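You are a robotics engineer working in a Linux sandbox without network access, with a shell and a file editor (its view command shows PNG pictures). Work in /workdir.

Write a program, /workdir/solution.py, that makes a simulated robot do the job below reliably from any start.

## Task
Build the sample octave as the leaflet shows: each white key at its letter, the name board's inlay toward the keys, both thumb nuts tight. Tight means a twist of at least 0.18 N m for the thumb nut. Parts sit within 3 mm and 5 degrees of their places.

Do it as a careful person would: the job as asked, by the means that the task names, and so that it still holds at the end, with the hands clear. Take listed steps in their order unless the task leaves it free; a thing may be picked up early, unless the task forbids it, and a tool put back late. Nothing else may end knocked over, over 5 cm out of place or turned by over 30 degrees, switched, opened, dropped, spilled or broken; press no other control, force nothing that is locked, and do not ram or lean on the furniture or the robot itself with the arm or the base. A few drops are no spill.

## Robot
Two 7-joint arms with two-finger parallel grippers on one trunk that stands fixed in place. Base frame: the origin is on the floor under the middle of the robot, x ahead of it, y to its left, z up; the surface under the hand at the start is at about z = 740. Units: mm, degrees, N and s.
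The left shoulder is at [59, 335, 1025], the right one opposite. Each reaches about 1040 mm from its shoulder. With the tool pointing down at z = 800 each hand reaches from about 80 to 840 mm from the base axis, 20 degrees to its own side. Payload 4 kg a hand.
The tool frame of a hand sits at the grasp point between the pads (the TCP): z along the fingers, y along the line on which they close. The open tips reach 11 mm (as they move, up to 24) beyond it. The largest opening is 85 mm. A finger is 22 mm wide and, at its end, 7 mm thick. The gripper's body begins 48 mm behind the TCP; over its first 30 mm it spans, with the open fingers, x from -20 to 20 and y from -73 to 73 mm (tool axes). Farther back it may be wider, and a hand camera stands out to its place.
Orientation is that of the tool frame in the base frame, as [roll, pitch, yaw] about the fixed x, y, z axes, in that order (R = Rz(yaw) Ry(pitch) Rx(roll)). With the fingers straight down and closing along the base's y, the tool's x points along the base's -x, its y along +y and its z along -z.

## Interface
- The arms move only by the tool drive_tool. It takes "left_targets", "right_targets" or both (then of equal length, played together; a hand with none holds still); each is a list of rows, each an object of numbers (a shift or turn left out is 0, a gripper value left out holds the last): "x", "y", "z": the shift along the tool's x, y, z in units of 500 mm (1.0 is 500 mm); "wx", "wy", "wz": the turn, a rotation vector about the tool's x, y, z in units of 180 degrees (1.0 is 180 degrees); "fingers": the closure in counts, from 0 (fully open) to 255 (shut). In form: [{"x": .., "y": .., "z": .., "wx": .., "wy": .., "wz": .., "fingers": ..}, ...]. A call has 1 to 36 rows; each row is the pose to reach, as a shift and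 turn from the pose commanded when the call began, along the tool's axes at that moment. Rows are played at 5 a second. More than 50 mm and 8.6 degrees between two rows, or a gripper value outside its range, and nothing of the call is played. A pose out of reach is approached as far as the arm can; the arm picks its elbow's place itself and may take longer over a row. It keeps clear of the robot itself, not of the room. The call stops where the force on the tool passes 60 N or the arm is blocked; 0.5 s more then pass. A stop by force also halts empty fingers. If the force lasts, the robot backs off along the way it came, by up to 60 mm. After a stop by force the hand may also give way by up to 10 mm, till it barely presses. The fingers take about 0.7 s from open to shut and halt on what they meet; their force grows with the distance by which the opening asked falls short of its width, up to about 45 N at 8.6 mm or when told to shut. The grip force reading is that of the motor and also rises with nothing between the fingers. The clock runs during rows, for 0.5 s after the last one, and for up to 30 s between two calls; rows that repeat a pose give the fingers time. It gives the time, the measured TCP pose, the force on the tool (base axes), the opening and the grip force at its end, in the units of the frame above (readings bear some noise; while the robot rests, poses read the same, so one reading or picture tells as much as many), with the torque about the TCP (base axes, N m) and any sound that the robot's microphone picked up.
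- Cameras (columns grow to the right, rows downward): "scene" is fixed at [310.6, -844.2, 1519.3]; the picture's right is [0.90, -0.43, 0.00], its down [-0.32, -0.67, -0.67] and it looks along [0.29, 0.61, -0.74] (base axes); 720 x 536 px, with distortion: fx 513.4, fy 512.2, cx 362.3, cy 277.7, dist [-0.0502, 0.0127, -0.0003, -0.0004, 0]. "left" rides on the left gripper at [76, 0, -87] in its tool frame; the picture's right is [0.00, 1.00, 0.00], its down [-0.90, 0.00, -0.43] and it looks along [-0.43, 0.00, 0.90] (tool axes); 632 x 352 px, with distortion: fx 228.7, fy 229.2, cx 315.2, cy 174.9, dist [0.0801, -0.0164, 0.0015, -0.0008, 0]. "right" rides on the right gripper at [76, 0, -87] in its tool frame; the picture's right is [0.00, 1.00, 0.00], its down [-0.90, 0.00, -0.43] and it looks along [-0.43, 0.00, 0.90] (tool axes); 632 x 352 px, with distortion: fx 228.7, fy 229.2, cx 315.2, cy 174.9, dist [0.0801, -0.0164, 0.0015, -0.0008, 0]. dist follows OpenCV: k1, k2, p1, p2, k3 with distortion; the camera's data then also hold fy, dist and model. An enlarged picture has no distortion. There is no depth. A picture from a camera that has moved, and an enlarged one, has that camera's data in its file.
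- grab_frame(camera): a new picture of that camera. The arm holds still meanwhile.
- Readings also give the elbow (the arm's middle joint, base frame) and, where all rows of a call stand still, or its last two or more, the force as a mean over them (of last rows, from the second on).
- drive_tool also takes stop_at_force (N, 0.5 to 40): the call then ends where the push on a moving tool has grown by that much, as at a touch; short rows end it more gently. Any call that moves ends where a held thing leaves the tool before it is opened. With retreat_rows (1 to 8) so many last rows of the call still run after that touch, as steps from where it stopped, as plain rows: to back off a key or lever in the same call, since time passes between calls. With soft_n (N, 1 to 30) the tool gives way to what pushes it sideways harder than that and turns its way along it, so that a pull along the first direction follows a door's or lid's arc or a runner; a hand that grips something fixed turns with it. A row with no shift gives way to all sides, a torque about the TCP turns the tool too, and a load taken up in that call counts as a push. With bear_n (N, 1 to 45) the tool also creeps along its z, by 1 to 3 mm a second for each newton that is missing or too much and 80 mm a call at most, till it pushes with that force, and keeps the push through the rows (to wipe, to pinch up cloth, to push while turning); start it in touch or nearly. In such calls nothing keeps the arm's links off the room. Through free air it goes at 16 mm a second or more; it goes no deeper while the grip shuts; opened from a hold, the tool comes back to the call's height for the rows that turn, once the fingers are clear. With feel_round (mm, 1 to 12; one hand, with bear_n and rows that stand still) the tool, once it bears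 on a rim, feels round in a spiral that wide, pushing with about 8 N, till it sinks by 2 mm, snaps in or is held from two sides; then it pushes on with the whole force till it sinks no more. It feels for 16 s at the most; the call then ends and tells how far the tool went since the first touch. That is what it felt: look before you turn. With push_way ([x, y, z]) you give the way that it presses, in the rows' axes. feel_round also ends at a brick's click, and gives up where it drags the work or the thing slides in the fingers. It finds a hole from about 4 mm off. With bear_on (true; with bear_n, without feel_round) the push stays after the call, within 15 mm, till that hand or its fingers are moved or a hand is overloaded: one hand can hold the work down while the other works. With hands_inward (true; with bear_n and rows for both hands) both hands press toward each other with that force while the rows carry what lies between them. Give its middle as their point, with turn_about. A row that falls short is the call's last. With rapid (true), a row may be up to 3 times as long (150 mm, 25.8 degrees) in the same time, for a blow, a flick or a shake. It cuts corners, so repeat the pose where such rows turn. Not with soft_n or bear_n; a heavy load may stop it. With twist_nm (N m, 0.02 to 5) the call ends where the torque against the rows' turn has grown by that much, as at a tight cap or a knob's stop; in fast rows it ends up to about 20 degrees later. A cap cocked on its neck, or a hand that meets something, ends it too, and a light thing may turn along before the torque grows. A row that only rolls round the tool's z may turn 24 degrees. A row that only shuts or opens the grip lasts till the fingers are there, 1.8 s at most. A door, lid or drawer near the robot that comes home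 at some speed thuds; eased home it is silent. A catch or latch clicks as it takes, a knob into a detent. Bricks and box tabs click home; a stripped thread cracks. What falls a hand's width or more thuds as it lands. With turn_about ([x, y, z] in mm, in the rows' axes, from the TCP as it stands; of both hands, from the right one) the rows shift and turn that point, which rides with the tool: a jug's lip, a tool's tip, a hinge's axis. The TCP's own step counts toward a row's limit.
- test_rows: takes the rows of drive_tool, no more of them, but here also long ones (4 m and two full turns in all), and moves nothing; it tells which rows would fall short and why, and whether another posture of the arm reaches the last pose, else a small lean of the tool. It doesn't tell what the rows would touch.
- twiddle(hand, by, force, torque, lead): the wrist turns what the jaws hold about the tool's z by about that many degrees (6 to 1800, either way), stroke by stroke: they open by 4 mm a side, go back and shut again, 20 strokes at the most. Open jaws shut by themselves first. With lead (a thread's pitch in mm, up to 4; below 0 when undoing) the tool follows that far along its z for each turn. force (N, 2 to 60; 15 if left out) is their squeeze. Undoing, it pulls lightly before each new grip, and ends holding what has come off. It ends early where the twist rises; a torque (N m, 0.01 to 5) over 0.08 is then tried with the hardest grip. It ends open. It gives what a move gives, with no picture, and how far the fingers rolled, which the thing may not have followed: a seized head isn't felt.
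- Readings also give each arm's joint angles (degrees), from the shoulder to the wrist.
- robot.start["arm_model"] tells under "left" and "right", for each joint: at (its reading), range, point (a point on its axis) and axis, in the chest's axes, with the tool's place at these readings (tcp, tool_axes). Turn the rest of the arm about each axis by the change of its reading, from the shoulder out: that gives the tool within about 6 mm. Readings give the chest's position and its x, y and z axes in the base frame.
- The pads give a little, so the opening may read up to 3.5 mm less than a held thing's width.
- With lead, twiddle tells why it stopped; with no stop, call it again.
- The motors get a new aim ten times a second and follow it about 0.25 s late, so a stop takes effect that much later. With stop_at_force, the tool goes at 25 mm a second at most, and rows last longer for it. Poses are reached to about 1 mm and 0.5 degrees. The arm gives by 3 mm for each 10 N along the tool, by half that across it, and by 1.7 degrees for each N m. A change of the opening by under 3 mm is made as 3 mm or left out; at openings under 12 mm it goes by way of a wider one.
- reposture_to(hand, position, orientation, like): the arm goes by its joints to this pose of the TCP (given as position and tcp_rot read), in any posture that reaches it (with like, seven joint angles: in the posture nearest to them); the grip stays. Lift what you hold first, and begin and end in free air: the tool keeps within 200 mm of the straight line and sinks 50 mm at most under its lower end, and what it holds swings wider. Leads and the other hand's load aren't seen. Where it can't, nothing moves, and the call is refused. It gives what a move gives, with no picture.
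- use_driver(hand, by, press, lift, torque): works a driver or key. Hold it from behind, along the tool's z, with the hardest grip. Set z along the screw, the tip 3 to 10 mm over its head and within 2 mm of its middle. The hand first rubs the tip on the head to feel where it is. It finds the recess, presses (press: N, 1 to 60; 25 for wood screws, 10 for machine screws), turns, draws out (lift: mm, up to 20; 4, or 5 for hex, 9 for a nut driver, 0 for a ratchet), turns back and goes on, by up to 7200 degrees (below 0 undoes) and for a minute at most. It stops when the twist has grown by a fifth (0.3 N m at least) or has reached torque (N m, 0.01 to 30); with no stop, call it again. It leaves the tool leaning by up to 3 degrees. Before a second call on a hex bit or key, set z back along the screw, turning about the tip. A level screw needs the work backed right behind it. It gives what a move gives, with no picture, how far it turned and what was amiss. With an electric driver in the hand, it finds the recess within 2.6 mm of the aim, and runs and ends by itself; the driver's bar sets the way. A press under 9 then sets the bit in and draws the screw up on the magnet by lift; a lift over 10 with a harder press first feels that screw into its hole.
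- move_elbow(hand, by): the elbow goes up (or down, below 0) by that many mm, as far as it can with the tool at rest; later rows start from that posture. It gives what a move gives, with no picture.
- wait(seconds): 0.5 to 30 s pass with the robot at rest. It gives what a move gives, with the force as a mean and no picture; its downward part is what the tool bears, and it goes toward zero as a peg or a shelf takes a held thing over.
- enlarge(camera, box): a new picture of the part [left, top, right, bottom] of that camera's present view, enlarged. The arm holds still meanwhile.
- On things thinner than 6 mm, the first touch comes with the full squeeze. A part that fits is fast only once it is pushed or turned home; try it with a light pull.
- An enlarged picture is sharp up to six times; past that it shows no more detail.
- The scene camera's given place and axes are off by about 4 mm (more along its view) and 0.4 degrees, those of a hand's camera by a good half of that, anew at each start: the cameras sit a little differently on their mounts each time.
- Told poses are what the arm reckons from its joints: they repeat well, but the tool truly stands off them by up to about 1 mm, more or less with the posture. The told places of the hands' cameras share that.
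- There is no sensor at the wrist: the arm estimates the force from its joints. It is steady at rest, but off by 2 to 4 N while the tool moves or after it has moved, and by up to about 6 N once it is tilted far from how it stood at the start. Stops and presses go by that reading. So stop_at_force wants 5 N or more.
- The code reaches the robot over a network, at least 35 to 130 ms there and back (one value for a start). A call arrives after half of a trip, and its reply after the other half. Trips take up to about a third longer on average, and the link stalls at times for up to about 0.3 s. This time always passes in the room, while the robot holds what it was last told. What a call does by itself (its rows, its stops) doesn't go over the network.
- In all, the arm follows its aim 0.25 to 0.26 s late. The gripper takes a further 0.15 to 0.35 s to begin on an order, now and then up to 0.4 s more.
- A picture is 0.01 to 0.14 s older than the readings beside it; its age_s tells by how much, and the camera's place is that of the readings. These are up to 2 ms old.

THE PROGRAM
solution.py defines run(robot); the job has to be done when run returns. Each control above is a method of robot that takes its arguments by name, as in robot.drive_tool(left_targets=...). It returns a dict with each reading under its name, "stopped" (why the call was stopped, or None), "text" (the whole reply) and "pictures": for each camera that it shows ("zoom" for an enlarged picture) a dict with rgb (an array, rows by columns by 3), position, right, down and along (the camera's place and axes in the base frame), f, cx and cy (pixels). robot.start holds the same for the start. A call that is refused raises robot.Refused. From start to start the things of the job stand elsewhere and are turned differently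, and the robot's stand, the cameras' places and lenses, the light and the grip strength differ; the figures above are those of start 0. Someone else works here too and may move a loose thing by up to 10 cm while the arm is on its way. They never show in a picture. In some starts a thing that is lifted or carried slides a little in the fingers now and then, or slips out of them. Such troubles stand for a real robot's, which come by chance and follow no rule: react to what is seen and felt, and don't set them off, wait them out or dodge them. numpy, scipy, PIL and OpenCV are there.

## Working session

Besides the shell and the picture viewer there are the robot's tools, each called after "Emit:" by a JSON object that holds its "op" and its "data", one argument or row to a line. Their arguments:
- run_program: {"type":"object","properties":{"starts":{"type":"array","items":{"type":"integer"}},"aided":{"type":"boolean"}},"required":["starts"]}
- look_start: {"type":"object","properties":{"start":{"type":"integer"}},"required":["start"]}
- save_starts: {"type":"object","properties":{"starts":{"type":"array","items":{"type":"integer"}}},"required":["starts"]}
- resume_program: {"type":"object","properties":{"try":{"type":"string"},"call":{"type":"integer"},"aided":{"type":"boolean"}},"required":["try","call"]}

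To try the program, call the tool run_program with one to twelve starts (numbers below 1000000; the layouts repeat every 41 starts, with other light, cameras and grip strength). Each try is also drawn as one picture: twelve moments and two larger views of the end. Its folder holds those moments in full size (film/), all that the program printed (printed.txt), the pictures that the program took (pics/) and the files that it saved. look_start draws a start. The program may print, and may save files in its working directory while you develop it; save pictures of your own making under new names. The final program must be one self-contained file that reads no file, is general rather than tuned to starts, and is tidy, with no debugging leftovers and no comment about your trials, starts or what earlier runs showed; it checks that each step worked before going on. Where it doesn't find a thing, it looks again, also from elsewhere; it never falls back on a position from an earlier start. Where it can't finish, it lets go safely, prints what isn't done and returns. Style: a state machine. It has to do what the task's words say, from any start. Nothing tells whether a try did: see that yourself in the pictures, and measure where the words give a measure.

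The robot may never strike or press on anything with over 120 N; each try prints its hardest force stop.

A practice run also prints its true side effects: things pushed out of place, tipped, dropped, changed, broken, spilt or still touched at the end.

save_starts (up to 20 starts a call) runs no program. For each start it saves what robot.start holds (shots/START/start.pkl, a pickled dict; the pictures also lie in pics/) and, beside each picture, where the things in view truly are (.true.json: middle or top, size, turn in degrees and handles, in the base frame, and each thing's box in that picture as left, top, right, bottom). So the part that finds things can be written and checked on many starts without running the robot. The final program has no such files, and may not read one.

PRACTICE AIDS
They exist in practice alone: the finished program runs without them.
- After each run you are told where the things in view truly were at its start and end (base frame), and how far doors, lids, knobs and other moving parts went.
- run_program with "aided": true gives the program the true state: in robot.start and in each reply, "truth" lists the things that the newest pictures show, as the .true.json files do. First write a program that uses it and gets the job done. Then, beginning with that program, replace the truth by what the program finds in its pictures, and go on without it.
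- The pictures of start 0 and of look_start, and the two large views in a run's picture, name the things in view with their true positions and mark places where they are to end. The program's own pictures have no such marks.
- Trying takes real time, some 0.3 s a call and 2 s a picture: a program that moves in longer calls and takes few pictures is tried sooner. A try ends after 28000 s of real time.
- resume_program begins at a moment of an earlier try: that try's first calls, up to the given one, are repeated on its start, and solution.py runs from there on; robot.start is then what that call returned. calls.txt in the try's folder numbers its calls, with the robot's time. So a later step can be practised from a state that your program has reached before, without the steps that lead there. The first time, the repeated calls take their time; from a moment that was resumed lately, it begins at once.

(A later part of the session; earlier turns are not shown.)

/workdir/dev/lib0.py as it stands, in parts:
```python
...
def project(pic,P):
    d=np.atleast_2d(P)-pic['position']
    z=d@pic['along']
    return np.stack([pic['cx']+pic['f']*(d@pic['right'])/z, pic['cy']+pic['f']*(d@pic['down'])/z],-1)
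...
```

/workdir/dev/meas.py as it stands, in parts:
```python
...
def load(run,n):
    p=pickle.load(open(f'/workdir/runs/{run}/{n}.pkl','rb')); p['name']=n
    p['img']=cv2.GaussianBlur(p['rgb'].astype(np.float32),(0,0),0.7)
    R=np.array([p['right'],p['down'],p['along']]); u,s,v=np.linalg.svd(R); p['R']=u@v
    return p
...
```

View /tmp/m.png

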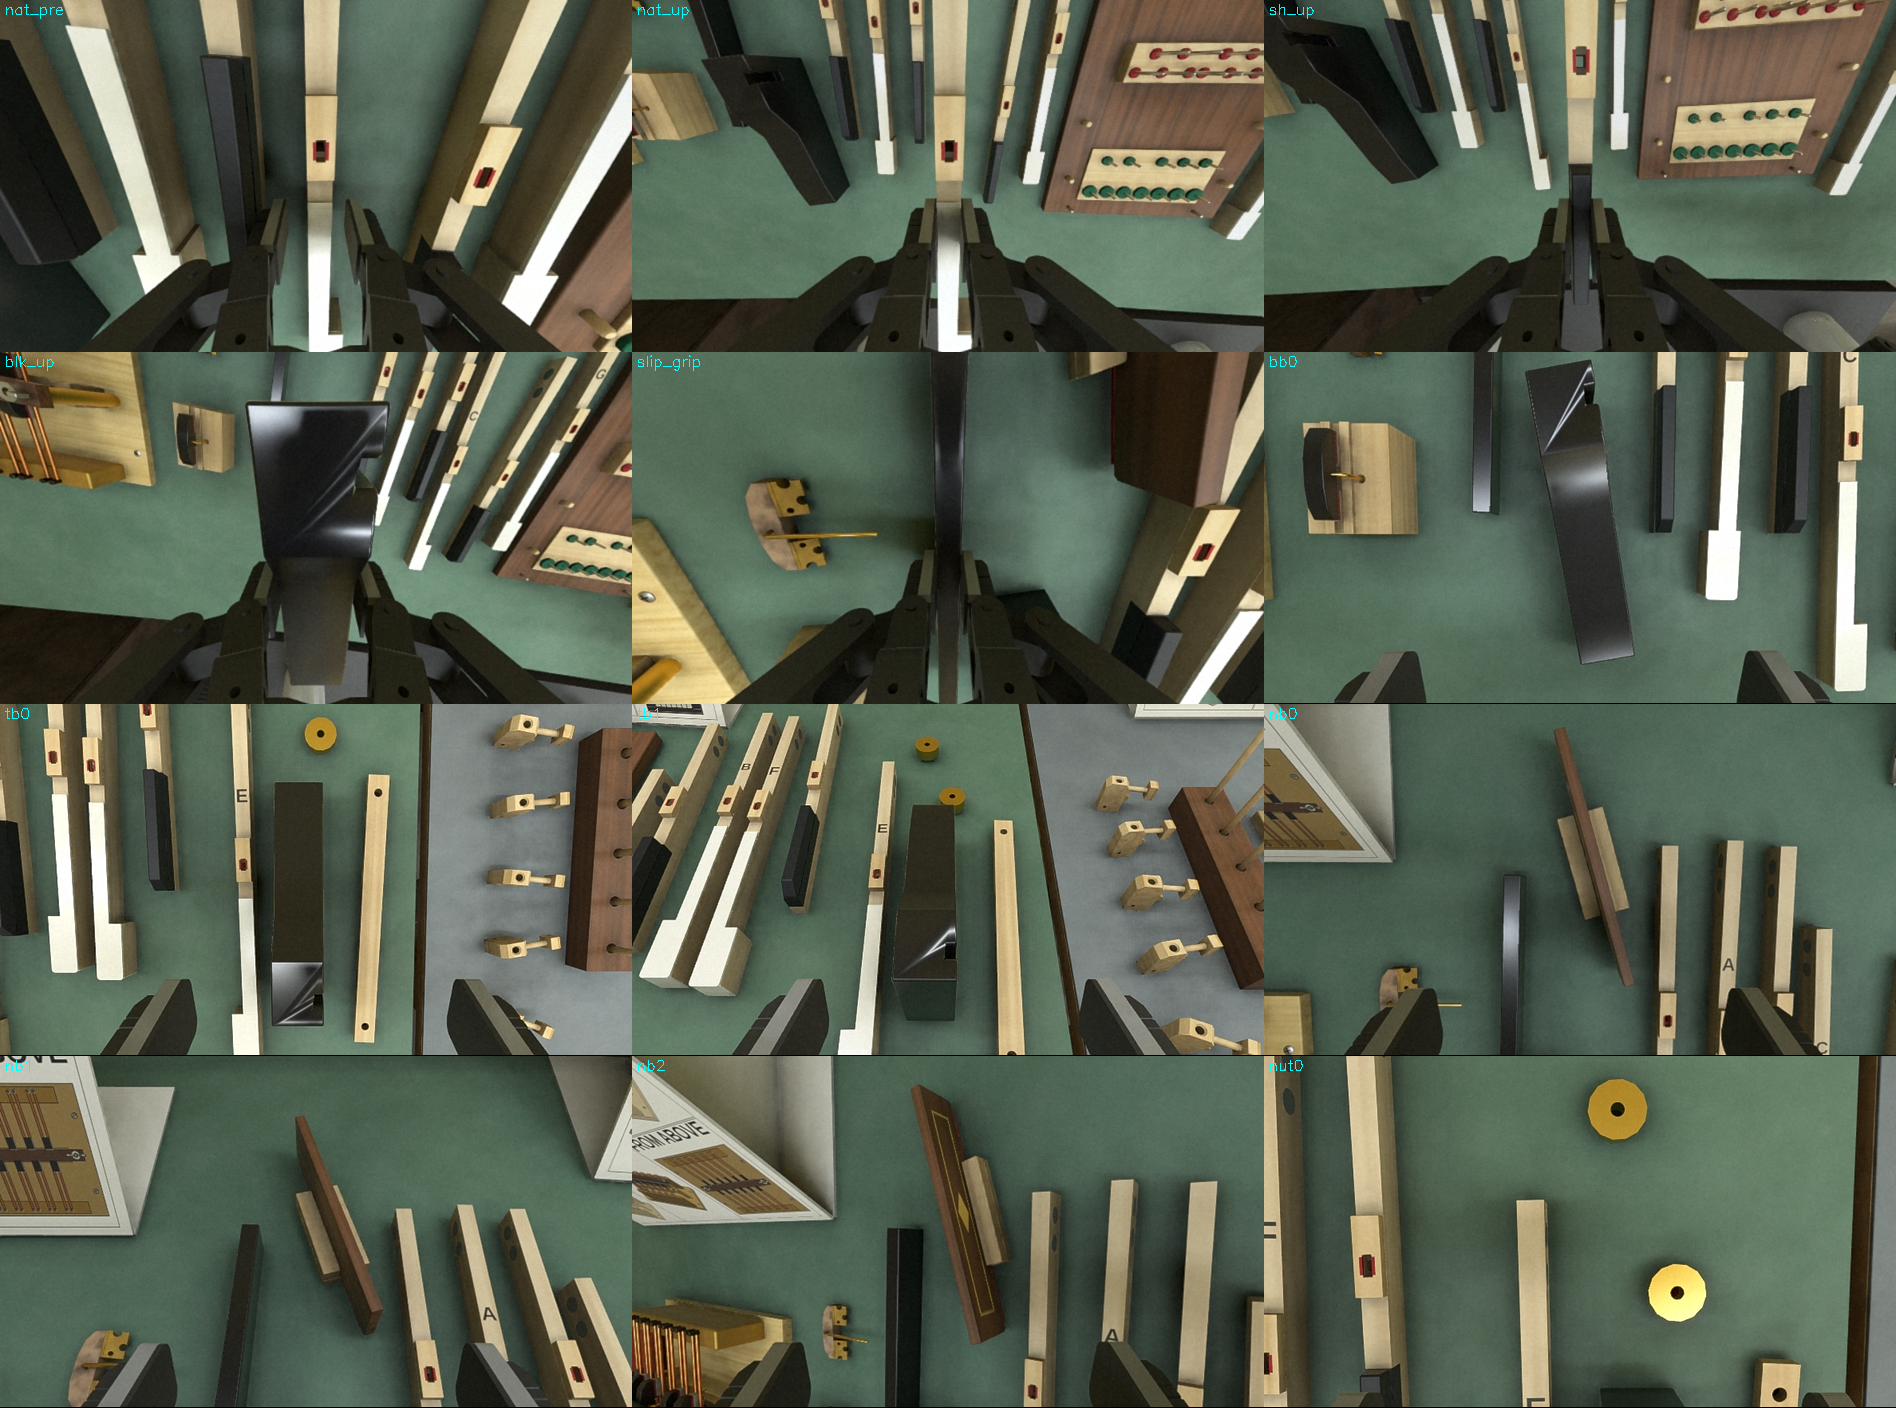

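```bash
mkdir -p /workdir/src && cd /workdir/src && cat > a_head.py <<'EOF'
"""Builds the sample octave: keys, stop rail, thumb nuts, key blocks, key slip and name board.

Every part is modelled by a few convex solids. The same models serve to find the parts in the
pictures of the hand cameras, to fit their poses by their edges and to keep the hands clear of
them. A state machine takes the parts in the leaflet's order. Units are mm, degrees and N.
"""
import itertools
from collections import namedtuple
from enum import Enum, auto
from functools import lru_cache

import cv2
import numpy as np
from scipy.optimize import linear_sum_assignment
from scipy.spatial.transform import Rotation

TABLE = 740.0
HANDS = ("left", "right")
SIDE = {"left": 1, "right": -1}
EOF
cat > b_geometry.py <<'EOF'


# ---------------------------------------------------------------------------------- geometry

def pose(position=(0, 0, 0), turn=(0, 0, 0)):
    """The 4 x 4 pose with this position and this rotation vector."""
    matrix = np.eye(4)
    matrix[:3, :3] = Rotation.from_rotvec(turn, degrees=True).as_matrix()
    matrix[:3, 3] = position
    return matrix


def upright(x, y, z, yaw=0.0):
    return pose((x, y, z), (0, 0, yaw))


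def inverse(matrix):
    return np.linalg.inv(matrix)


def moved(matrix, points):
    return np.asarray(points) @ matrix[:3, :3].T + matrix[:3, 3]


def raised(matrix, height):
    return pose((0, 0, height)) @ matrix


def turn_of(matrix):
    return Rotation.from_matrix(matrix[:3, :3]).as_rotvec(degrees=True)


def yaw_of(matrix):
    return np.degrees(np.arctan2(matrix[1, 0], matrix[0, 0]))


def wrapped(angle):
    return (angle + 180) % 360 - 180


def unit(vectors):
    return vectors / (np.linalg.norm(vectors, axis=-1, keepdims=True) + 1e-12)


Solid = namedtuple("Solid", "lower upper paint")


def box(x0, x1, y0, y1, z0, z1, paint, z_far=None, taper=(0, 0)):
    """A box whose top may rise to z_far at x1, and be drawn in at the front and the sides."""
    z_far = z1 if z_far is None else z_far
    front, side = taper
    lower = [(x0, y0, z0), (x1, y0, z0), (x1, y1, z0), (x0, y1, z0)]
    upper = [(x0 + front, y0 + side, z1), (x1, y0 + side, z_far),
             (x1, y1 - side, z_far), (x0 + front, y1 - side, z1)]
    return Solid(np.array(lower, float), np.array(upper, float), paint)


def cylinder(x, y, radius, z0, z1, paint, sides=12):
    angles = np.arange(sides) * 2 * np.pi / sides
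    ring = np.stack([x + radius * np.cos(angles), y + radius * np.sin(angles), 0 * angles], 1)
    return Solid(ring + (0, 0, z0), ring + (0, 0, z1), paint)


class Shape:
    """A union of convex solids, with stations along its edges for matching in pictures."""

    FACES = 14

    def __init__(self, solids):
        self.solids = solids
        self.paints = np.array([PAINTS.index(solid.paint) for solid in solids])
        corners = [np.vstack([solid.lower, solid.upper]) for solid in solids]
        self.low = np.array([points.min(0) for points in corners])
        self.high = np.array([points.max(0) for points in corners])
        self.normals = np.zeros((len(solids), self.FACES, 3))
        self.offsets = np.ones((len(solids), self.FACES))
        stations = []
        for index, (lower, upper, paint) in enumerate(solids):
            after = np.roll(np.arange(len(lower)), -1)
            sides = unit(np.cross(lower[after] - lower, upper - lower))
            top = unit(np.cross(upper[1] - upper[0], upper[2] - upper[1]))
            bottom = -unit(np.cross(lower[1] - lower[0], lower[2] - lower[1]))
            normals = np.vstack([sides, top, bottom])
            self.normals[index, :len(normals)] = normals
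            self.offsets[index, :len(normals)] = (normals * np.vstack([lower, upper[0], lower[0]])).sum(1)
            if paint == "unknown":
                continue
            for this, other in enumerate(after):
                for start, end, face in ((lower[this], lower[other], bottom),
                                         (upper[this], upper[other], top),
                                         (lower[other], upper[other], sides[other])):
                    length = np.linalg.norm(end - start)
                    count = int(0.6 * length ** 0.7 + 0.4)
                    for share in (np.arange(count) + 0.7) / (count + 0.4):
                        stations.append([start + share * (end - start), (end - start) / length,
                                         sides[this], face])
        self.stations = np.array(stations).reshape(-1, 4, 3)

    def cast(self, origin, rays):
        """The distance to the first hit of each ray, and the paint and the normal there."""
        distance = np.full(len(rays), np.inf)
        paint, normal = np.zeros(len(rays), int), np.zeros((len(rays), 3))
        middle = (self.low + self.high) / 2 - origin
        miss = (middle ** 2).sum(1) - (rays @ middle.T) ** 2
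        ray, solid = np.nonzero(miss < ((self.high - self.low) ** 2).sum(1) / 4)
        slope = np.einsum("nfk,nk->nf", self.normals[solid], rays[ray]) + 1e-12
        crossing = (self.offsets - self.normals @ origin)[solid] / slope
        entries = np.where(slope < 0, crossing, -np.inf)
        face, entry = entries.argmax(1), entries.max(1)
        hit = np.flatnonzero((entry > 0) & (entry < np.where(slope > 0, crossing, np.inf).min(1)))
        hit = hit[np.argsort(-entry[hit])]
        distance[ray[hit]] = entry[hit]
        paint[ray[hit]] = self.paints[solid[hit]]
        normal[ray[hit]] = self.normals[solid[hit], face[hit]]
        return distance, paint, normal


class Body:
    """A shape at a pose."""

    def __init__(self, shape, where):
        self.shape, self.pose = shape, where

    def boxes(self):
        """A row for each solid: its middle, its half sizes and its three axes."""
        low, high = self.shape.low, self.shape.high
        rows = np.empty((len(low), 5, 3))
        rows[:, 0] = moved(self.pose, (low + high) / 2)
        rows[:, 1] = (high - low) / 2
        rows[:, 2:] = self.pose[:3, :3].T
        return rows


def clearance(these, those, enough=12.0):
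    """The least gap between two sets of boxes, by their separating axes."""
    spread = [np.einsum("na,nak->nk", rows[:, 1], abs(rows[:, 2:])) for rows in (these, those)]
    apart = abs(these[:, None, 0] - those[None, :, 0]) - spread[0][:, None] - spread[1][None]
    first, second = np.nonzero(apart.max(2) < enough)
    if not len(first):
        return enough
    a, b = these[first], those[second]
    crossed = np.cross(a[:, 2:, None], b[:, None, 2:]).reshape(-1, 9, 3)
    crossed[np.linalg.norm(crossed, axis=2) < 1e-3] = (0, 0, 1)
    axes = np.concatenate([a[:, 2:], b[:, 2:], unit(crossed)], 1)
    gaps = abs(np.einsum("nak,nk->na", axes, a[:, 0] - b[:, 0]))
    for rows in (a, b):
        gaps -= np.einsum("nab,nb->na", abs(axes @ rows[:, 2:].transpose(0, 2, 1)), rows[:, 1])
    return min(gaps.max(1).min(), enough)
EOF
cat > c_parts.py <<'EOF'


# ------------------------------------------------------------------------------------- parts
# The frame's x runs from the key fronts to the back, its y to the left, its z up from the table.
# A loose part's x runs along it, the jaws close along its y, and its z starts at its underside.

COLOURS = {
    "unknown": (0, 0, 0), "table": (85, 120, 95), "white": (238, 241, 238),
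    "wood": (218, 198, 152), "black": (36, 36, 36), "red": (150, 35, 40),
    "brass": (205, 160, 50), "brown": (130, 88, 66), "felt": (35, 112, 72), "hole": (45, 35, 25),
}
PAINTS = list(COLOURS)
LETTERS = "CDEFGAB"
NATURAL_SLOTS = dict(zip(LETTERS, (0, 2, 4, 5, 7, 9, 11)))
SHARP_SLOTS = (1, 3, 6, 8, 10)


def slot_y(slot):
    return (5.5 - slot) * 13.71


def head_y(letter):
    return (3 - LETTERS.index(letter)) * 23.5


def frame_shape(bx0=-21, bx1=357, by=125, bz=12, f0=8.3, f1=87.8, fy=82.4, fz=18.5, b0=169.9, b1=207.8,
                bh=30.5, r0=300, r1=354.7, ry=87.6, rz=30, e0=305, e1=329.6, ey=83, ez=33, nx=180, sx=198,
                pr=5.3, pz=33, gx=24.3, gr=9.2, hx=72.3, hr=6.2, gz=23, px=271.7, py=102.5, qr=7.8, qz=65,
                d0=42.2, d1=122, dy=102.8, dr=3.85, dz=27.7):
    solids = [box(bx0, bx1, -by, by, 0, bz, "brown"),
              box(f0, f1, -fy, fy, bz, fz, "wood"),
              box(b0, b1, -fy, fy, bz, bh, "wood"),
              box(r0, r1, -ry, ry, bz, rz, "wood"),
              box(e0, e1, -ey, ey, rz, ez, "felt"),
              box(e1 + 1, r1, -ry, ry, rz, rz + 0.2, "white")]
    pins = [(nx, slot_y(slot), gx, head_y(letter), gr) for letter, slot in NATURAL_SLOTS.items()]
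    pins += [(sx, slot_y(slot), hx, slot_y(slot), hr) for slot in SHARP_SLOTS]
    for x, y, front_x, front_y, radius in pins:
        solids += [cylinder(x, y, pr, bh, pz, "red"),
                   cylinder(x, y, 2, pz, 71, "unknown", 6),
                   cylinder(front_x, front_y, radius, fz, gz, "felt"),
                   cylinder(front_x, front_y, 2, gz, 43, "unknown", 6)]
    for side in (1, -1):
        solids += [cylinder(px, side * py, qr, bz, qz, "brass"),
                   cylinder(px, side * py, 3, qz, 87, "unknown", 6),
                   cylinder(d0, side * dy, dr, bz, dz, "wood"),
                   cylinder(d1, side * dy, dr, bz, dz, "wood"),
                   cylinder(-7.6, side * 89.7, 2, bz, 27.7, "unknown", 6)]
    return Shape(solids)


def key_stick(front, back=150, w=6.15, wz=24.5, u0=-14.4, u1=20, uw=6.15, uz=30.5, mx=3.5, my=4.15):
    """The wooden part of a key, with its origin under the mortise for the balance pin."""
    return [box(front, back, -w, w, 0, wz, "wood"),
            box(u0, u1, -uw, uw, wz, uz, "wood"),
            box(-mx, mx, -my, my, uz, uz + 0.05, "red"),
            box(-5, 5, -2, 2, uz, uz + 0.1, "hole")]


def natural_shape(head=0, x0=-178, x1=-130, x2=-28, hw=11.25, tw=6.15, ty=0, tz=26, wz=24.5, **stick):
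    return Shape(key_stick(x1, wz=wz, **stick) + [
        box(x0, x1, head - hw, head + hw, 0, wz, "wood"),
        box(x0, x1, head - hw, head + hw, wz, tz, "white"),
        box(x1, x2, ty - tw, ty + tw, wz, tz, "white")])


def sharp_shape(x0=-146, s0=-146, s1=-50, sw=5.5, sz=37.5, tf=3, ts=1.5, wz=24.5, back=132, **stick):
    return Shape(key_stick(x0, back, wz=wz, **stick) + [
        box(s0, s1, -sw, sw, wz, sz, "black", taper=(tf, ts))])


def block_shape(inward=1, x0=-89, x1=89, w=18.5, z0=50, kx=12, kz=67, tx=45, tz=88, g0=61, g1=71, gd=8, gz=40):
    """A key block whose groove opens to the side `inward` of its y."""
    wall = sorted((-inward * w, inward * (w - gd)))
    cheek = sorted((inward * w, inward * (w - gd)))
    return Shape([box(x0, kx, -w, w, 0, z0, "black", kz),
                  box(kx, tx, -w, w, 0, kz, "black", tz),
                  box(tx, x1, *wall, 0, tz, "black"),
                  box(tx, g0, *cheek, 0, tz, "black"),
                  box(g0, g1, *cheek, 0, gz, "black"),
                  box(g1, x1, *cheek, 0, tz, "black")])


def rail_shape(l=116, w=9, z=16, hx=102.5, hr=3.5):
    return Shape([box(-l, l, -w, w, 0, z, "wood")]
                 + [cylinder(x, 0, hr, z, z + 0.1, "hole") for x in (-hx, hx)])


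def nut_shape(r=13.25, z=15, z0=2, hr=3.1):
    return Shape([cylinder(0, 0, r, z0, z, "brass"), cylinder(0, 0, hr, z, z + 0.1, "hole")])


def slip_shape(l=121.5, w=6.5, z=34):
    return Shape([box(-l, l, -w, w, 0, z, "black")])


def board_shape(l=91.5, w=3.5, z=48):
    return Shape([box(-l, l, -w, w, 0, z, "brown")])


def stand_shape(l=40, w=15, z=14, g=4):
    return Shape([box(-l, l, g, w, 0, z, "wood"), box(-l, l, -w, -g, 0, z, "wood")])


def fingertip(opening):
    """How far the fingertips reach beyond the TCP at this opening."""
    return float(np.interp(opening, (0, 25, 45, 65, 85), (24.5, 23.5, 21.2, 17.2, 11)))


@lru_cache(maxsize=None)
def hand_shape(opening):
    """The gripper, its camera and the wrist in the tool frame, at an opening in whole mm."""
    tip, half = fingertip(opening), opening / 2
    solids = [box(-38, 38, -38, 38, -310, -78, "unknown"),
              box(-21, 21, -45, 45, -80, -48, "unknown"),
              box(-52, -30, -25, 25, -117, -77, "unknown"),
              box(30, 97, -21, 21, -125, -72, "unknown"),
              box(-46, 85, -46, 46, -175, -125, "unknown")]
    steps = ((0, 8, 11, 0, 8), (8, 38, 11, 0, 12.5), (38, 50, 14, 0, 32), (50, 63, 20, 0, 41))
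    for side in (1, -1):
        for near, far, width, inner, outer in steps:
            span = sorted((side * (half + inner), side * min(half + outer, 74)))
            solids.append(box(-width, width, *span, tip - far, tip - near, "unknown"))
        span = sorted((side * 30, side * min(55 + half / 2, 74)))
        solids.append(box(-20, 20, *span, -95, tip - 63, "unknown"))
    return Shape(solids)
EOF
cat > d_vision.py <<'EOF'


# ------------------------------------------------------------------------------------ vision

class Camera:
    """What has been learnt of a hand camera: the error of its mount and its colour gain."""

    def __init__(self):
        self.mount = np.eye(4)
        self.gain = np.ones(3)


class View:
    """A picture without distortion, with its camera's pose and the hand that shows in it."""

    def __init__(self, picture, camera, hand):
        self.image = cv2.GaussianBlur(np.asarray(picture["rgb"], np.float32), (0, 0), 0.7)
        self.camera, self.hand = camera, hand
        axes = np.array([picture["right"], picture["down"], picture["along"]], float).T
        self.told = pose(picture["position"], Rotation.from_matrix(axes).as_rotvec(degrees=True))
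        self.focal = float(picture["f"])
        self.centre = np.array([picture["cx"], picture["cy"]], float)

    @property
    def pose(self):
        return self.told @ self.camera.mount

    def project(self, points):
        local = moved(inverse(self.pose), points)
        return self.centre + self.focal * local[..., :2] / np.maximum(local[..., 2:], 1e-3)

    def rays(self, pixels):
        local = np.concatenate([(pixels - self.centre) / self.focal, np.ones((len(pixels), 1))], 1)
        return unit(local @ self.pose[:3, :3].T)

    def shows(self, pixels, border=3):
        return ((pixels > border) & (pixels < np.array(self.image.shape[1::-1]) - 1 - border)).all(-1)

    def colours(self, pixels):
        """The colours, freed of the camera's cast, at an array of rows by columns of pixels."""
        spots = np.clip(pixels, -9, 9999).astype(np.float32)
        found = cv2.remap(self.image, spots, None, cv2.INTER_LINEAR, borderMode=cv2.BORDER_REPLICATE)
        return found / self.camera.gain.astype(np.float32)

    def cast(self, bodies, rays):
        """For each ray the distance to what it should meet, its paint and its colour."""
        origin = self.pose[:3, 3]
        distance = (TABLE - origin[2]) / np.minimum(rays[:, 2], -1e-6)
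        paint, facing = np.full(len(rays), PAINTS.index("table")), np.ones(len(rays))
        for body in (*bodies, self.hand):
            axes = body.pose[:3, :3]
            far, its_paint, normal = body.shape.cast(moved(inverse(body.pose), origin), rays @ axes)
            nearer = far < distance
            distance[nearer], paint[nearer] = far[nearer], its_paint[nearer]
            facing[nearer] = normal[nearer] @ axes[2]
        shade = 0.5 + 0.5 * np.clip(facing, 0, 1)
        return distance, paint, np.array(list(COLOURS.values()))[paint] * shade[:, None]


class Outline:
    """The stations of a body's edges that a view should show, and the colour step across each."""

    def __init__(self, body, view, scene):
        self.body, self.view = body, view
        stations, eye = body.shape.stations, view.pose[:3, 3]
        sight = moved(inverse(body.pose), eye) - stations[:, 0]
        front = np.einsum("nfk,nk->nf", stations[:, 2:], sight) > 0
        crease = (stations[:, 2] * stations[:, 3]).sum(1) < 0.7
        usable = (front[:, 0] != front[:, 1]) | (front.all(1) & crease)
        self.index = np.flatnonzero(usable & view.shows(view.project(moved(body.pose, stations[:, 0])), 5))
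        points, pixels, across = self.locate()
        rays = view.rays(np.vstack([pixels, pixels - 1.2 * across, pixels + 1.2 * across]))
        others = [other for other in scene if other is not body]
        distance, paint, colour = (np.split(values, 3) for values in view.cast([body, *others], rays))
        step = colour[2] - colour[1]
        keep = ((distance[0] > np.linalg.norm(points - eye, axis=1) - 0.7)
                & (paint[1] > 0) & (paint[2] > 0) & (np.linalg.norm(step, axis=1) > 35))
        self.index, self.step = self.index[keep], step[keep]

    def locate(self):
        """The stations in the room and in the picture, and the direction across each edge."""
        stations = self.body.shape.stations[self.index]
        points = moved(self.body.pose, stations[:, 0])
        pixels = self.view.project(points)
        along = unit(self.view.project(moved(self.body.pose, stations[:, 0] + 0.1 * stations[:, 1])) - pixels)
        return points, pixels, along[:, ::-1] * (1, -1)

    def match(self, radius):
        """How far across each edge the picture shows its step, in pixels, and how surely."""
        _, pixels, across = self.locate()
        shifts = np.arange(-radius - 1.5, radius + 1.6, 0.5)
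        line = pixels[:, None] + shifts[:, None] * across[:, None]
        along = across[:, None, ::-1] * (1, -1)
        profile = sum(self.view.colours(line + k * along) for k in (-1, 0, 1)) / 3
        level = np.einsum("nsk,nk->ns", profile, self.step) / (self.step ** 2).sum(1)[:, None]
        rise = level[:, 4:] - level[:, :-4]
        before, here, after, shifts = rise[:, :-2], rise[:, 1:-1], rise[:, 2:], shifts[3:-3]
        peaks = np.where((here >= before) & (here > after), np.clip(here, 0, 0.7), 0)
        best = (np.arange(len(pixels)), (peaks * np.exp(-(shifts / radius) ** 2)).argmax(1))
        bend = np.minimum(before[best] - 2 * here[best] + after[best], -1e-6)
        offset = shifts[best[1]] + np.clip(0.25 * (before[best] - after[best]) / bend, -0.25, 0.25)
        return offset, np.clip(peaks[best] / 0.25 - 0.4, 0, 1)

    def support(self, poses, margin):
        """For each of many poses of the body, the sum of the steps shown at its stations."""
        every = slice(None, None, 1 + len(self.index) // 250)
        across, step = self.locate()[2][every], self.step[every]
        stations = self.body.shape.stations[self.index[every], 0]
        pixels = self.view.project(stations @ poses[:, :3, :3].transpose(0, 2, 1) + poses[:, None, :3, 3])
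        change = self.view.colours(pixels + margin * across) - self.view.colours(pixels - margin * across)
        level = np.einsum("pnk,nk->pn", change, step) / (step ** 2).sum(1)
        return np.clip(level, -0.2, 0.6).sum(1) * every.step

    def slopes(self, frame):
        """How the stations move across their edges with a small motion in the axes of `frame`."""
        points, _, across = self.locate()
        camera = self.view.pose
        local = moved(inverse(camera), points)
        inward = -(across * local[:, :2]).sum(1, keepdims=True) / local[:, 2:]
        gradient = np.hstack([across, inward]) * self.view.focal / local[:, 2:]
        gradient = gradient @ camera[:3, :3].T @ frame[:3, :3]
        return np.hstack([gradient, np.radians(np.cross(moved(inverse(frame), points), gradient))])


def outlines(bodies, views, scene):
    found = (Outline(body, view, scene) for body in bodies for view in views)
    return [outline for outline in found if len(outline.index) > 3]


def sweep(body, views, scene, ranges, pivot=(0, 0, 0)):
    """Moves the body to the pose of a grid that shows best. Ranges: (extent, step) by freedom."""
    seen = outlines([body], views, scene)
    if not seen:
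        return
    axes = [np.arange(-extent, extent + step / 2, step) for extent, step in
            (ranges.get(freedom, (0, 1)) for freedom in range(6))]
    grid = np.array(list(itertools.product(*axes)), float)
    motions = np.tile(np.eye(4), (len(grid), 1, 1))
    motions[:, :3, :3] = Rotation.from_rotvec(grid[:, 3:], degrees=True).as_matrix()
    motions[:, :3, 3] = grid[:, :3] + pivot - motions[:, :3, :3] @ np.asarray(pivot, float)
    poses = body.pose @ motions
    body.pose = poses[sum(outline.support(poses, 2.5) for outline in seen).argmax()]


def fit(bodies, views, scene, slack, radii=(5, 3, 2, 2), pivot=(0, 0, 0), cameras=()):
    """Fits the poses of bodies, and the mounts of `cameras`, to the edges in the views.

    `slack` tells how far a pose may be expected to change along and about the body's own axes.
    Returns the share of the expected edges that the pictures show.
    """
    owners = [*bodies, *cameras]
    stiffness = 1 / np.concatenate([slack] * len(bodies) + [(3, 3, 3, 0.3, 0.3, 0.3)] * len(cameras)) ** 2
    change, hinge = np.zeros(len(stiffness)), pose(pivot)
    for number, radius in enumerate(radii):
        if number % 2 == 0:
            seen = outlines(bodies, views, scene)
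        if not seen:
            return 0.0
        rows, offsets, trust = [], [], []
        for outline in seen:
            slopes = np.zeros((len(outline.index), len(owners), 6))
            slopes[:, owners.index(outline.body)] = outline.slopes(outline.body.pose @ hinge)
            if outline.view.camera in cameras:
                slopes[:, owners.index(outline.view.camera)] = -outline.slopes(outline.view.pose)
            offset, sure = outline.match(radius)
            rows.append(slopes.reshape(len(slopes), -1))
            offsets.append(offset)
            trust.append(sure)
        rows, offsets, trust = np.vstack(rows), np.concatenate(offsets), np.concatenate(trust)
        step = np.zeros(len(change))
        for scale in (radius, radius / 2, radius / 3, radius / 3):
            weight = trust / (1 + ((offsets - rows @ step) / scale) ** 2)
            step = np.linalg.solve(rows.T @ (weight[:, None] * rows) + np.diag(stiffness),
                                   rows.T @ (weight * offsets) - stiffness * change)
        change += step
        for owner, motion in zip(owners, step.reshape(-1, 2, 3)):
            if owner in cameras:
                owner.mount = owner.mount @ pose(*motion)
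            else:
                owner.pose = owner.pose @ hinge @ pose(*motion) @ inverse(hinge)
    return float(np.mean(trust * (abs(offsets - rows @ step) < 1.3)))
EOF
cat > ../dev/kit.py <<'EOF'
"""offline helpers: loads the sources into this namespace"""
import sys,glob,pickle,json,time,os
for _f in sorted(glob.glob('/workdir/src/[a-z]_*.py')): exec(compile(open(_f).read(),_f,'exec'))
np.set_printoptions(precision=2,suppress=True,linewidth=170)
CAM_T=np.eye(4); CAM_T[:3,:3]=Rotation.from_matrix(np.array([[0,1,0],[-.902,0,-.431],[-.431,0,.902]]).T).as_matrix(); CAM_T[:3,3]=(76,0,-87)
def oldview(path,cams,opening=85):
    p=pickle.load(open(path,'rb'))
    if 'dist' in p:
        K=np.array([[p['f'],0,p['cx']],[0,p['fy'],p['cy']],[0,0,1]]); K2=K.copy(); K2[1,1]=p['f']
        p['rgb']=cv2.undistort(p['rgb'],K,np.array(p['dist']),None,K2)
    v=View(p,cams[p['hand']],None); v.hand=Body(hand_shape(opening),v.told@inverse(CAM_T)); v.name=os.path.basename(path)[:-4]; v.rgb=p['rgb']
    return v
def draw(v,bodies,scene,sc=2,radius=2):
    im=cv2.resize(v.rgb[:,:,::-1],None,fx=sc,fy=sc,interpolation=cv2.INTER_CUBIC)
    for o in outlines(bodies,[v],scene):
        off,sure=o.match(radius)
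        for u,a,s in zip(o.locate()[1],off,sure):
            c=(255,0,255) if s>.5 and abs(a)<1.3 else (255,255,0)
            cv2.circle(im,tuple(np.round(((u+.5)*sc-.5)*16).astype(int)),18,c,-1,cv2.LINE_AA,4)
    cv2.putText(im,v.name,(4,16),0,.6,(0,255,255),1)
    return im
def sheet(ims,cols,out='/tmp/m.png'):
    h=max(i.shape[0] for i in ims); w=max(i.shape[1] for i in ims); rows=-(-len(ims)//cols)
    M=np.zeros((rows*h,cols*w,3),np.uint8)
    for k,i in enumerate(ims): M[k//cols*h:k//cols*h+i.shape[0],k%cols*w:k%cols*w+i.shape[1]]=i
    cv2.imwrite(out,M)
def truth(s):
    out={}
    for f in glob.glob(f'/workdir/shots/{s}/pics/*.true.json'):
        d=json.load(open(f)); d=d if isinstance(d,list) else d.get('things',d)
        for t in d: out[json.dumps({k:v for k,v in t.items() if 'box' not in k})]=t
    return list(out.values())
def xyyaw(T): return np.array([*T[:3,3],yaw_of(T)])
EOF
cd /workdir && ls shots/0/pics; head -c 900 shots/0/pics/*scene*.true.json
```

```text
000_left.json
000_left.png
000_left.true.json
000_right.json
000_right.png
000_right.true.json
000_scene.json
000_scene.png
000_scene.true.json
{"time_s": 0.0, "things": [{"name": "sample key frame", "centre": [608.0, -74.0, 783.0], "size": [250.0, 378.0, 87.0], "yaw": -89.0, "tilt": 0, "foot_top_z": [740.0, 827.0], "box": [240, 176, 442, 311]}, {"name": "natural key", "centre": [577.0, 200.0, 755.0], "size": [23.0, 330.0, 30.0], "yaw": -88.0, "tilt": 0, "foot_top_z": [740.0, 771.0], "box": [220, 154, 344, 201]}, {"name": "sharp key", "centre": [575.0, 135.0, 759.0], "size": [12.0, 278.0, 38.0], "yaw": -92.0, "tilt": 0, "foot_top_z": [740.0, 779.0], "box": [236, 173, 347, 211]}, {"name": "natural key", "centre": [556.0, -235.0, 755.0], "size": [23.0, 330.0, 30.0], "yaw": -90.0, "tilt": 0, "foot_top_z":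 [740.0, 771.0], "box": [265, 267, 421, 334]}, {"name": "sharp key", "centre": [661.0, -272.0, 759.0], "size": [12.0, 278.0, 38.0], "yaw": -89.0, "tilt": 0, "foot_top_z": [740.0, 779.0], "box": [337, 267, 463, 324]}, {"name": "natu
```

```bash
cd /workdir && cat > dev/t0.py <<'EOF'
exec(open('/workdir/dev/kit.py').read())
for t in truth(0): print(t['name'],t['centre'],t['size'],t['yaw'],t['foot_top_z'])
EOF
python3 dev/t0.py | sort | uniq; for r in 006_start0 007_start0; do grep -n "look\|zoom\|camgo\|shot" runs/$r/solution.py | tail -12; done
```

```text
bass key block [529.0, 388.0, 784.0] [37.0, 178.0, 88.0] -80.0 [740.0, 828.0]
key slip [661.0, 454.0, 757.0] [243.0, 13.0, 34.0] -2.0 [740.0, 774.0]
natural key [556.0, -235.0, 755.0] [23.0, 330.0, 30.0] -90.0 [740.0, 771.0]
natural key [568.0, -473.0, 755.0] [23.0, 330.0, 30.0] -89.0 [740.0, 771.0]
natural key [577.0, 200.0, 755.0] [23.0, 330.0, 30.0] -88.0 [740.0, 771.0]
natural key [637.0, 88.0, 755.0] [23.0, 330.0, 30.0] -88.0 [740.0, 771.0]
natural key [644.0, 287.0, 755.0] [23.0, 330.0, 30.0] -91.0 [740.0, 771.0]
natural key [648.0, -361.0, 755.0] [23.0, 330.0, 30.0] -91.0 [740.0, 771.0]
natural key [655.0, -321.0, 755.0] [23.0, 330.0, 30.0] -90.0 [740.0, 771.0]
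sample key frame [608.0, -74.0, 783.0] [250.0, 378.0, 87.0] -89.0 [740.0, 827.0]
sharp key [575.0, 135.0, 759.0] [12.0, 278.0, 38.0] -92.0 [740.0, 779.0]
sharp key [661.0, -272.0, 759.0] [12.0, 278.0, 38.0] -89.0 [740.0, 779.0]
sharp key [666.0, 242.0, 759.0] [12.0, 278.0, 38.0] -90.0 [740.0, 779.0]
sharp key [666.0, 332.0, 759.0] [12.0, 278.0, 38.0] -90.0 [740.0, 779.0]
sharp key [699.0, -404.0, 759.0] [12.0, 278.0, 38.0] -89.0 [740.0, 779.0]
treble key block [554.0, -525.0, 784.0] [37.0, 178.0, 88.0] 90.0 [740.0, 828.0]
39:    def zoom(s,cam,box,name):
40:        o=s.r.enlarge(camera=cam,box=box); p=o['pictures']['zoom']; p['hand']=cam; s.save(name,p); return o
41:    def zoomat(b,h,P,k,name):
46:        return b.zoom(h,[int(round(u-w)),int(round(v-hh)),int(round(u+w)),int(round(v+hh))],name)
47:    def camgo(b,h,c,R,**kw):
57:    b.camgo('right',[560,-74,1130],R); b.shot('right','full0')
61:        b.camgo('right',[x-20,y,1000],R)
62:        b.zoomat('right',[x+10,-74,770],1.7,f'f{i}'); i+=1
64:        b.camgo('right',[x-150,-74,960],att(0,55))
65:        b.zoomat('right',[x,-74,780],1.8,f'f{i}'); i+=1
67:        b.camgo('right',[x-30,-270,970],att(0,25.5,35))
68:        b.zoomat('right',[x,-74,780],2.0,f'f{i}'); i+=1
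37:    def shot(s,cam,name):
39:    def zoom(s,cam,box,name):
40:        o=s.r.enlarge(camera=cam,box=box); p=o['pictures']['zoom']; p['hand']=cam; s.save(name,p); return o
41:    def zoomat(b,h,P,k,name):
46:        return b.zoom(h,[int(round(u-w)),int(round(v-hh)),int(round(u+w)),int(round(v+hh))],name)
47:    def camgo(b,h,c,R,**kw):
53:    def look(b,h,P,dist,yaw,tilt,roll,k,name):
56:        b.camgo(h,np.array(P)-d*dist,R)
57:        b.zoomat(h,P,k,name)
65:            b.look(h,P,d,*v,k,f'{n}{i}')
```

```bash
cd /workdir && cat >> dev/kit.py <<'EOF'
import inspect
def defaults(fn):
    d={k:p.default for k,p in inspect.signature(fn).parameters.items() if p.default is not inspect._empty}
    if fn.__name__ in('natural_shape','sharp_shape'):
        d={**{k:p.default for k,p in inspect.signature(key_stick).parameters.items() if p.default is not inspect._empty},**d}
    return d
def dimfit(items,views,scene,free,par,radii=(3,2,2,1.5),cams=(),jit=(.5,.5,.5,.05,.05,.05),slack=(3,3,.01,.001,.001,1),prior=2.):
    """items: (body, builder(par)->Shape); free: names in par. every view gets its own small pose error"""
    par=dict(par); x0=np.array([par[k] for k in free],float); nb,nv,nf=len(items),len(views),len(free)
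    sig=np.concatenate([getattr(b,'slack',slack) for b,_ in items]+[jit]*nv+[(3,3,3,.3,.3,.3)]*len(cams)+[[prior]*nf]); st=1/sig**2; ch=np.zeros(len(st))
    for radius in radii:
        rows,offs,tr=[],[],[]
        for i,(b,mk) in enumerate(items):
            b.shape=mk(par); D=[]
            for k in free:
                for e in(1e-3,-1e-3):
                    s=mk({**par,k:par[k]+e}).stations
                    if s.shape==b.shape.stations.shape: break
                D.append((s[:,0]-b.shape.stations[:,0])/e)
            for j,v in enumerate(views):
                o=Outline(b,v,scene)
                if len(o.index)<4: continue
                J=np.zeros((len(o.index),len(st))); S=o.slopes(b.pose); J[:,6*i:6*i+6]=S
                C=-o.slopes(v.pose); J[:,6*(nb+j):6*(nb+j)+6]=C
                if v.camera in cams: q=6*(nb+nv+cams.index(v.camera)); J[:,q:q+6]=C
                for q,d in enumerate(D): J[:,len(st)-nf+q]=(S[:,:3]*d[o.index]).sum(1)
                a,s=o.match(radius); rows.append(J);offs.append(a);tr.append(s)
        rows,offs,tr=np.vstack(rows),np.concatenate(offs),np.concatenate(tr); step=0*ch
        for sc in(radius,radius/2,radius/3,radius/3):
            w=tr/(1+((offs-rows@step)/sc)**2); H=rows.T@(w[:,None]*rows)+np.diag(st)
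            step=np.linalg.solve(H,rows.T@(w*offs)-st*ch)
        ch+=step; m=step[:len(st)-nf].reshape(-1,2,3)
        for i,(b,_) in enumerate(items): b.pose=b.pose@pose(*m[i])
        for j,v in enumerate(views): v.told=v.told@pose(*m[nb+j])
        for j,c in enumerate(cams): c.mount=c.mount@pose(*m[nb+nv+j])
        for q,k in enumerate(free): par[k]+=step[len(st)-nf+q]
    for b,mk in items: b.shape=mk(par)
    sd=np.sqrt(np.diag(np.linalg.inv(H)))[len(st)-nf:]*.5
    print('n',len(offs),'good',np.mean(tr*(abs(offs-rows@step)<1.3)).round(2),'med',np.median(abs(offs-rows@step)[tr>.5]).round(2))
    print('  '.join(f'{k}={par[k]:.2f}({s:.2f})' for k,s in zip(free,sd)))
    return par
EOF
cat > dev/t1.py <<'EOF'
exec(open('/workdir/dev/kit.py').read())
cams={h:Camera() for h in HANDS}
V=[oldview(f,cams) for f in sorted(glob.glob('runs/009_start0/s??.pkl')+glob.glob('runs/006_start0/f*.pkl')+glob.glob('runs/007_start0/*.pkl'))]
def at(c,yaw,off): return upright(c[0],c[1],TABLE,yaw)@pose(off)
T={}
T['frame']=Body(frame_shape(),at((608,-74),1,(-168,0,0)))
for n,c,y,h in(('D',(556,-235),0,-1),('E',(568,-473),1,3),('C',(577,200),2,-5),('G',(637,88),2,-3),('A',(644,287),-1,1),('F',(648,-361),-1,-5),('B',(655,-321),0,5)):
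    T[n]=Body(natural_shape(h),at(c,y,(14,-h,0)))
for i,(c,y) in enumerate((((575,135),-2),((661,-272),1),((666,242),0),((666,332),0),((699,-404),1))):
    T[f's{i}']=Body(sharp_shape(),at(c,y,(7,0,0)))
T['bass']=Body(block_shape(-1),at((529,388),10,(0,0,0))); T['treble']=Body(block_shape(1),at((554,-525),180,(0,0,0)))
T['slip']=Body(slip_shape(),at((661,454),-2,(0,0,0)))
sc=list(T.values())
t=time.time(); q=fit([T['frame']],V,sc,(5,5,.01,.001,.001,2),cameras=list(cams.values()),radii=(8,5,3,2)); print(q,time.time()-t,xyyaw(T['frame'].pose))
for h in HANDS: print(h,cams[h].mount[:3,3],turn_of(cams[h].mount))
for n,b in T.items():
    t=time.time();p=xyyaw(b.pose); q=fit([b],V,sc,(5,5,.01,.001,.001,2)); print(n,round(q,2),xyyaw(b.pose),xyyaw(b.pose)-p,round(time.time()-t,2))
q=fit(sc,V,sc,(5,5,.01,.001,.001,2),cameras=list(cams.values()),radii=(3,2))
for h in HANDS: print(h,cams[h].mount[:3,3],turn_of(cams[h].mount))
pickle.dump(({n:b.pose for n,b in T.items()},{h:c.mount for h,c in cams.items()}),open('/tmp/p0.pkl','wb'))
N={v.name:v for v in V}
sheet([draw(N[n],sc,sc,1.5) for n in('s00','s03','f1','bb0')],2)
EOF
python3 dev/t1.py
```

```text
0.7621223295447227 1.40299391746521 [434.25 -79.61 740.02   0.54]
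left [4.44 6.03 5.83] [ 0.19  0.03 -0.27]
right [ 0.17  5.06 -0.13] [-0.02  0.06 -0.04]
frame 0.76 [434.25 -79.61 740.04   0.54] [-0.01  0.01  0.02 -0.  ] 1.26
D 0.35 [ 565.2  -236.96  739.99    0.08] [-4.8  -2.96 -0.01  0.08] 0.42
E 0.55 [ 577.09 -481.3   740.      0.83] [-4.96 -5.55 -0.   -0.17] 0.34
C 0.47 [586.53 202.76 739.99   2.26] [-4.29 -2.73 -0.01  0.26] 0.38
G 0.44 [645.17  85.69 739.98   1.78] [-5.72 -5.8  -0.02 -0.22] 0.46
A 0.55 [652.68 282.04 739.99  -0.99] [-5.31 -3.71 -0.01  0.01] 0.45
F 0.5 [ 656.47 -359.61  739.99   -0.51] [-5.61 -3.37 -0.01  0.49] 0.43
B 0.56 [ 662.92 -329.41  739.99   -0.07] [-6.08 -3.41 -0.01 -0.07] 0.41
s0 0.38 [577.56 130.89 740.    -2.09] [-4.44 -3.86 -0.   -0.09] 0.3
s1 0.4 [ 662.11 -275.22  740.      1.15] [-5.89 -3.34 -0.    0.15] 0.37
s2 0.35 [667.57 239.31 739.99  -0.09] [-5.43 -2.69 -0.01 -0.09] 0.39
s3 0.47 [667.47 328.34 740.    -0.06] [-5.53 -3.66 -0.   -0.06] 0.37
s4 0.32 [ 700.61 -406.19  740.      1.62] [-5.39 -2.31 -0.    0.62] 0.38
bass 0.38 [524.3  383.74 740.    10.7 ] [-4.7  -4.26 -0.    0.7 ] 0.4
treble 0.4 [ 548.52 -528.05  740.    179.77] [-5.48 -3.05 -0.   -0.23] 0.32
slip 0.41 [655.62 448.97 740.    -1.61] [-5.38 -5.03 -0.    0.39] 0.26
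left [1.13 4.38 4.31] [ 0.25  0.19 -0.17]
right [-2.02  3.21 -2.04] [-0.06  0.04 -0.05]
```

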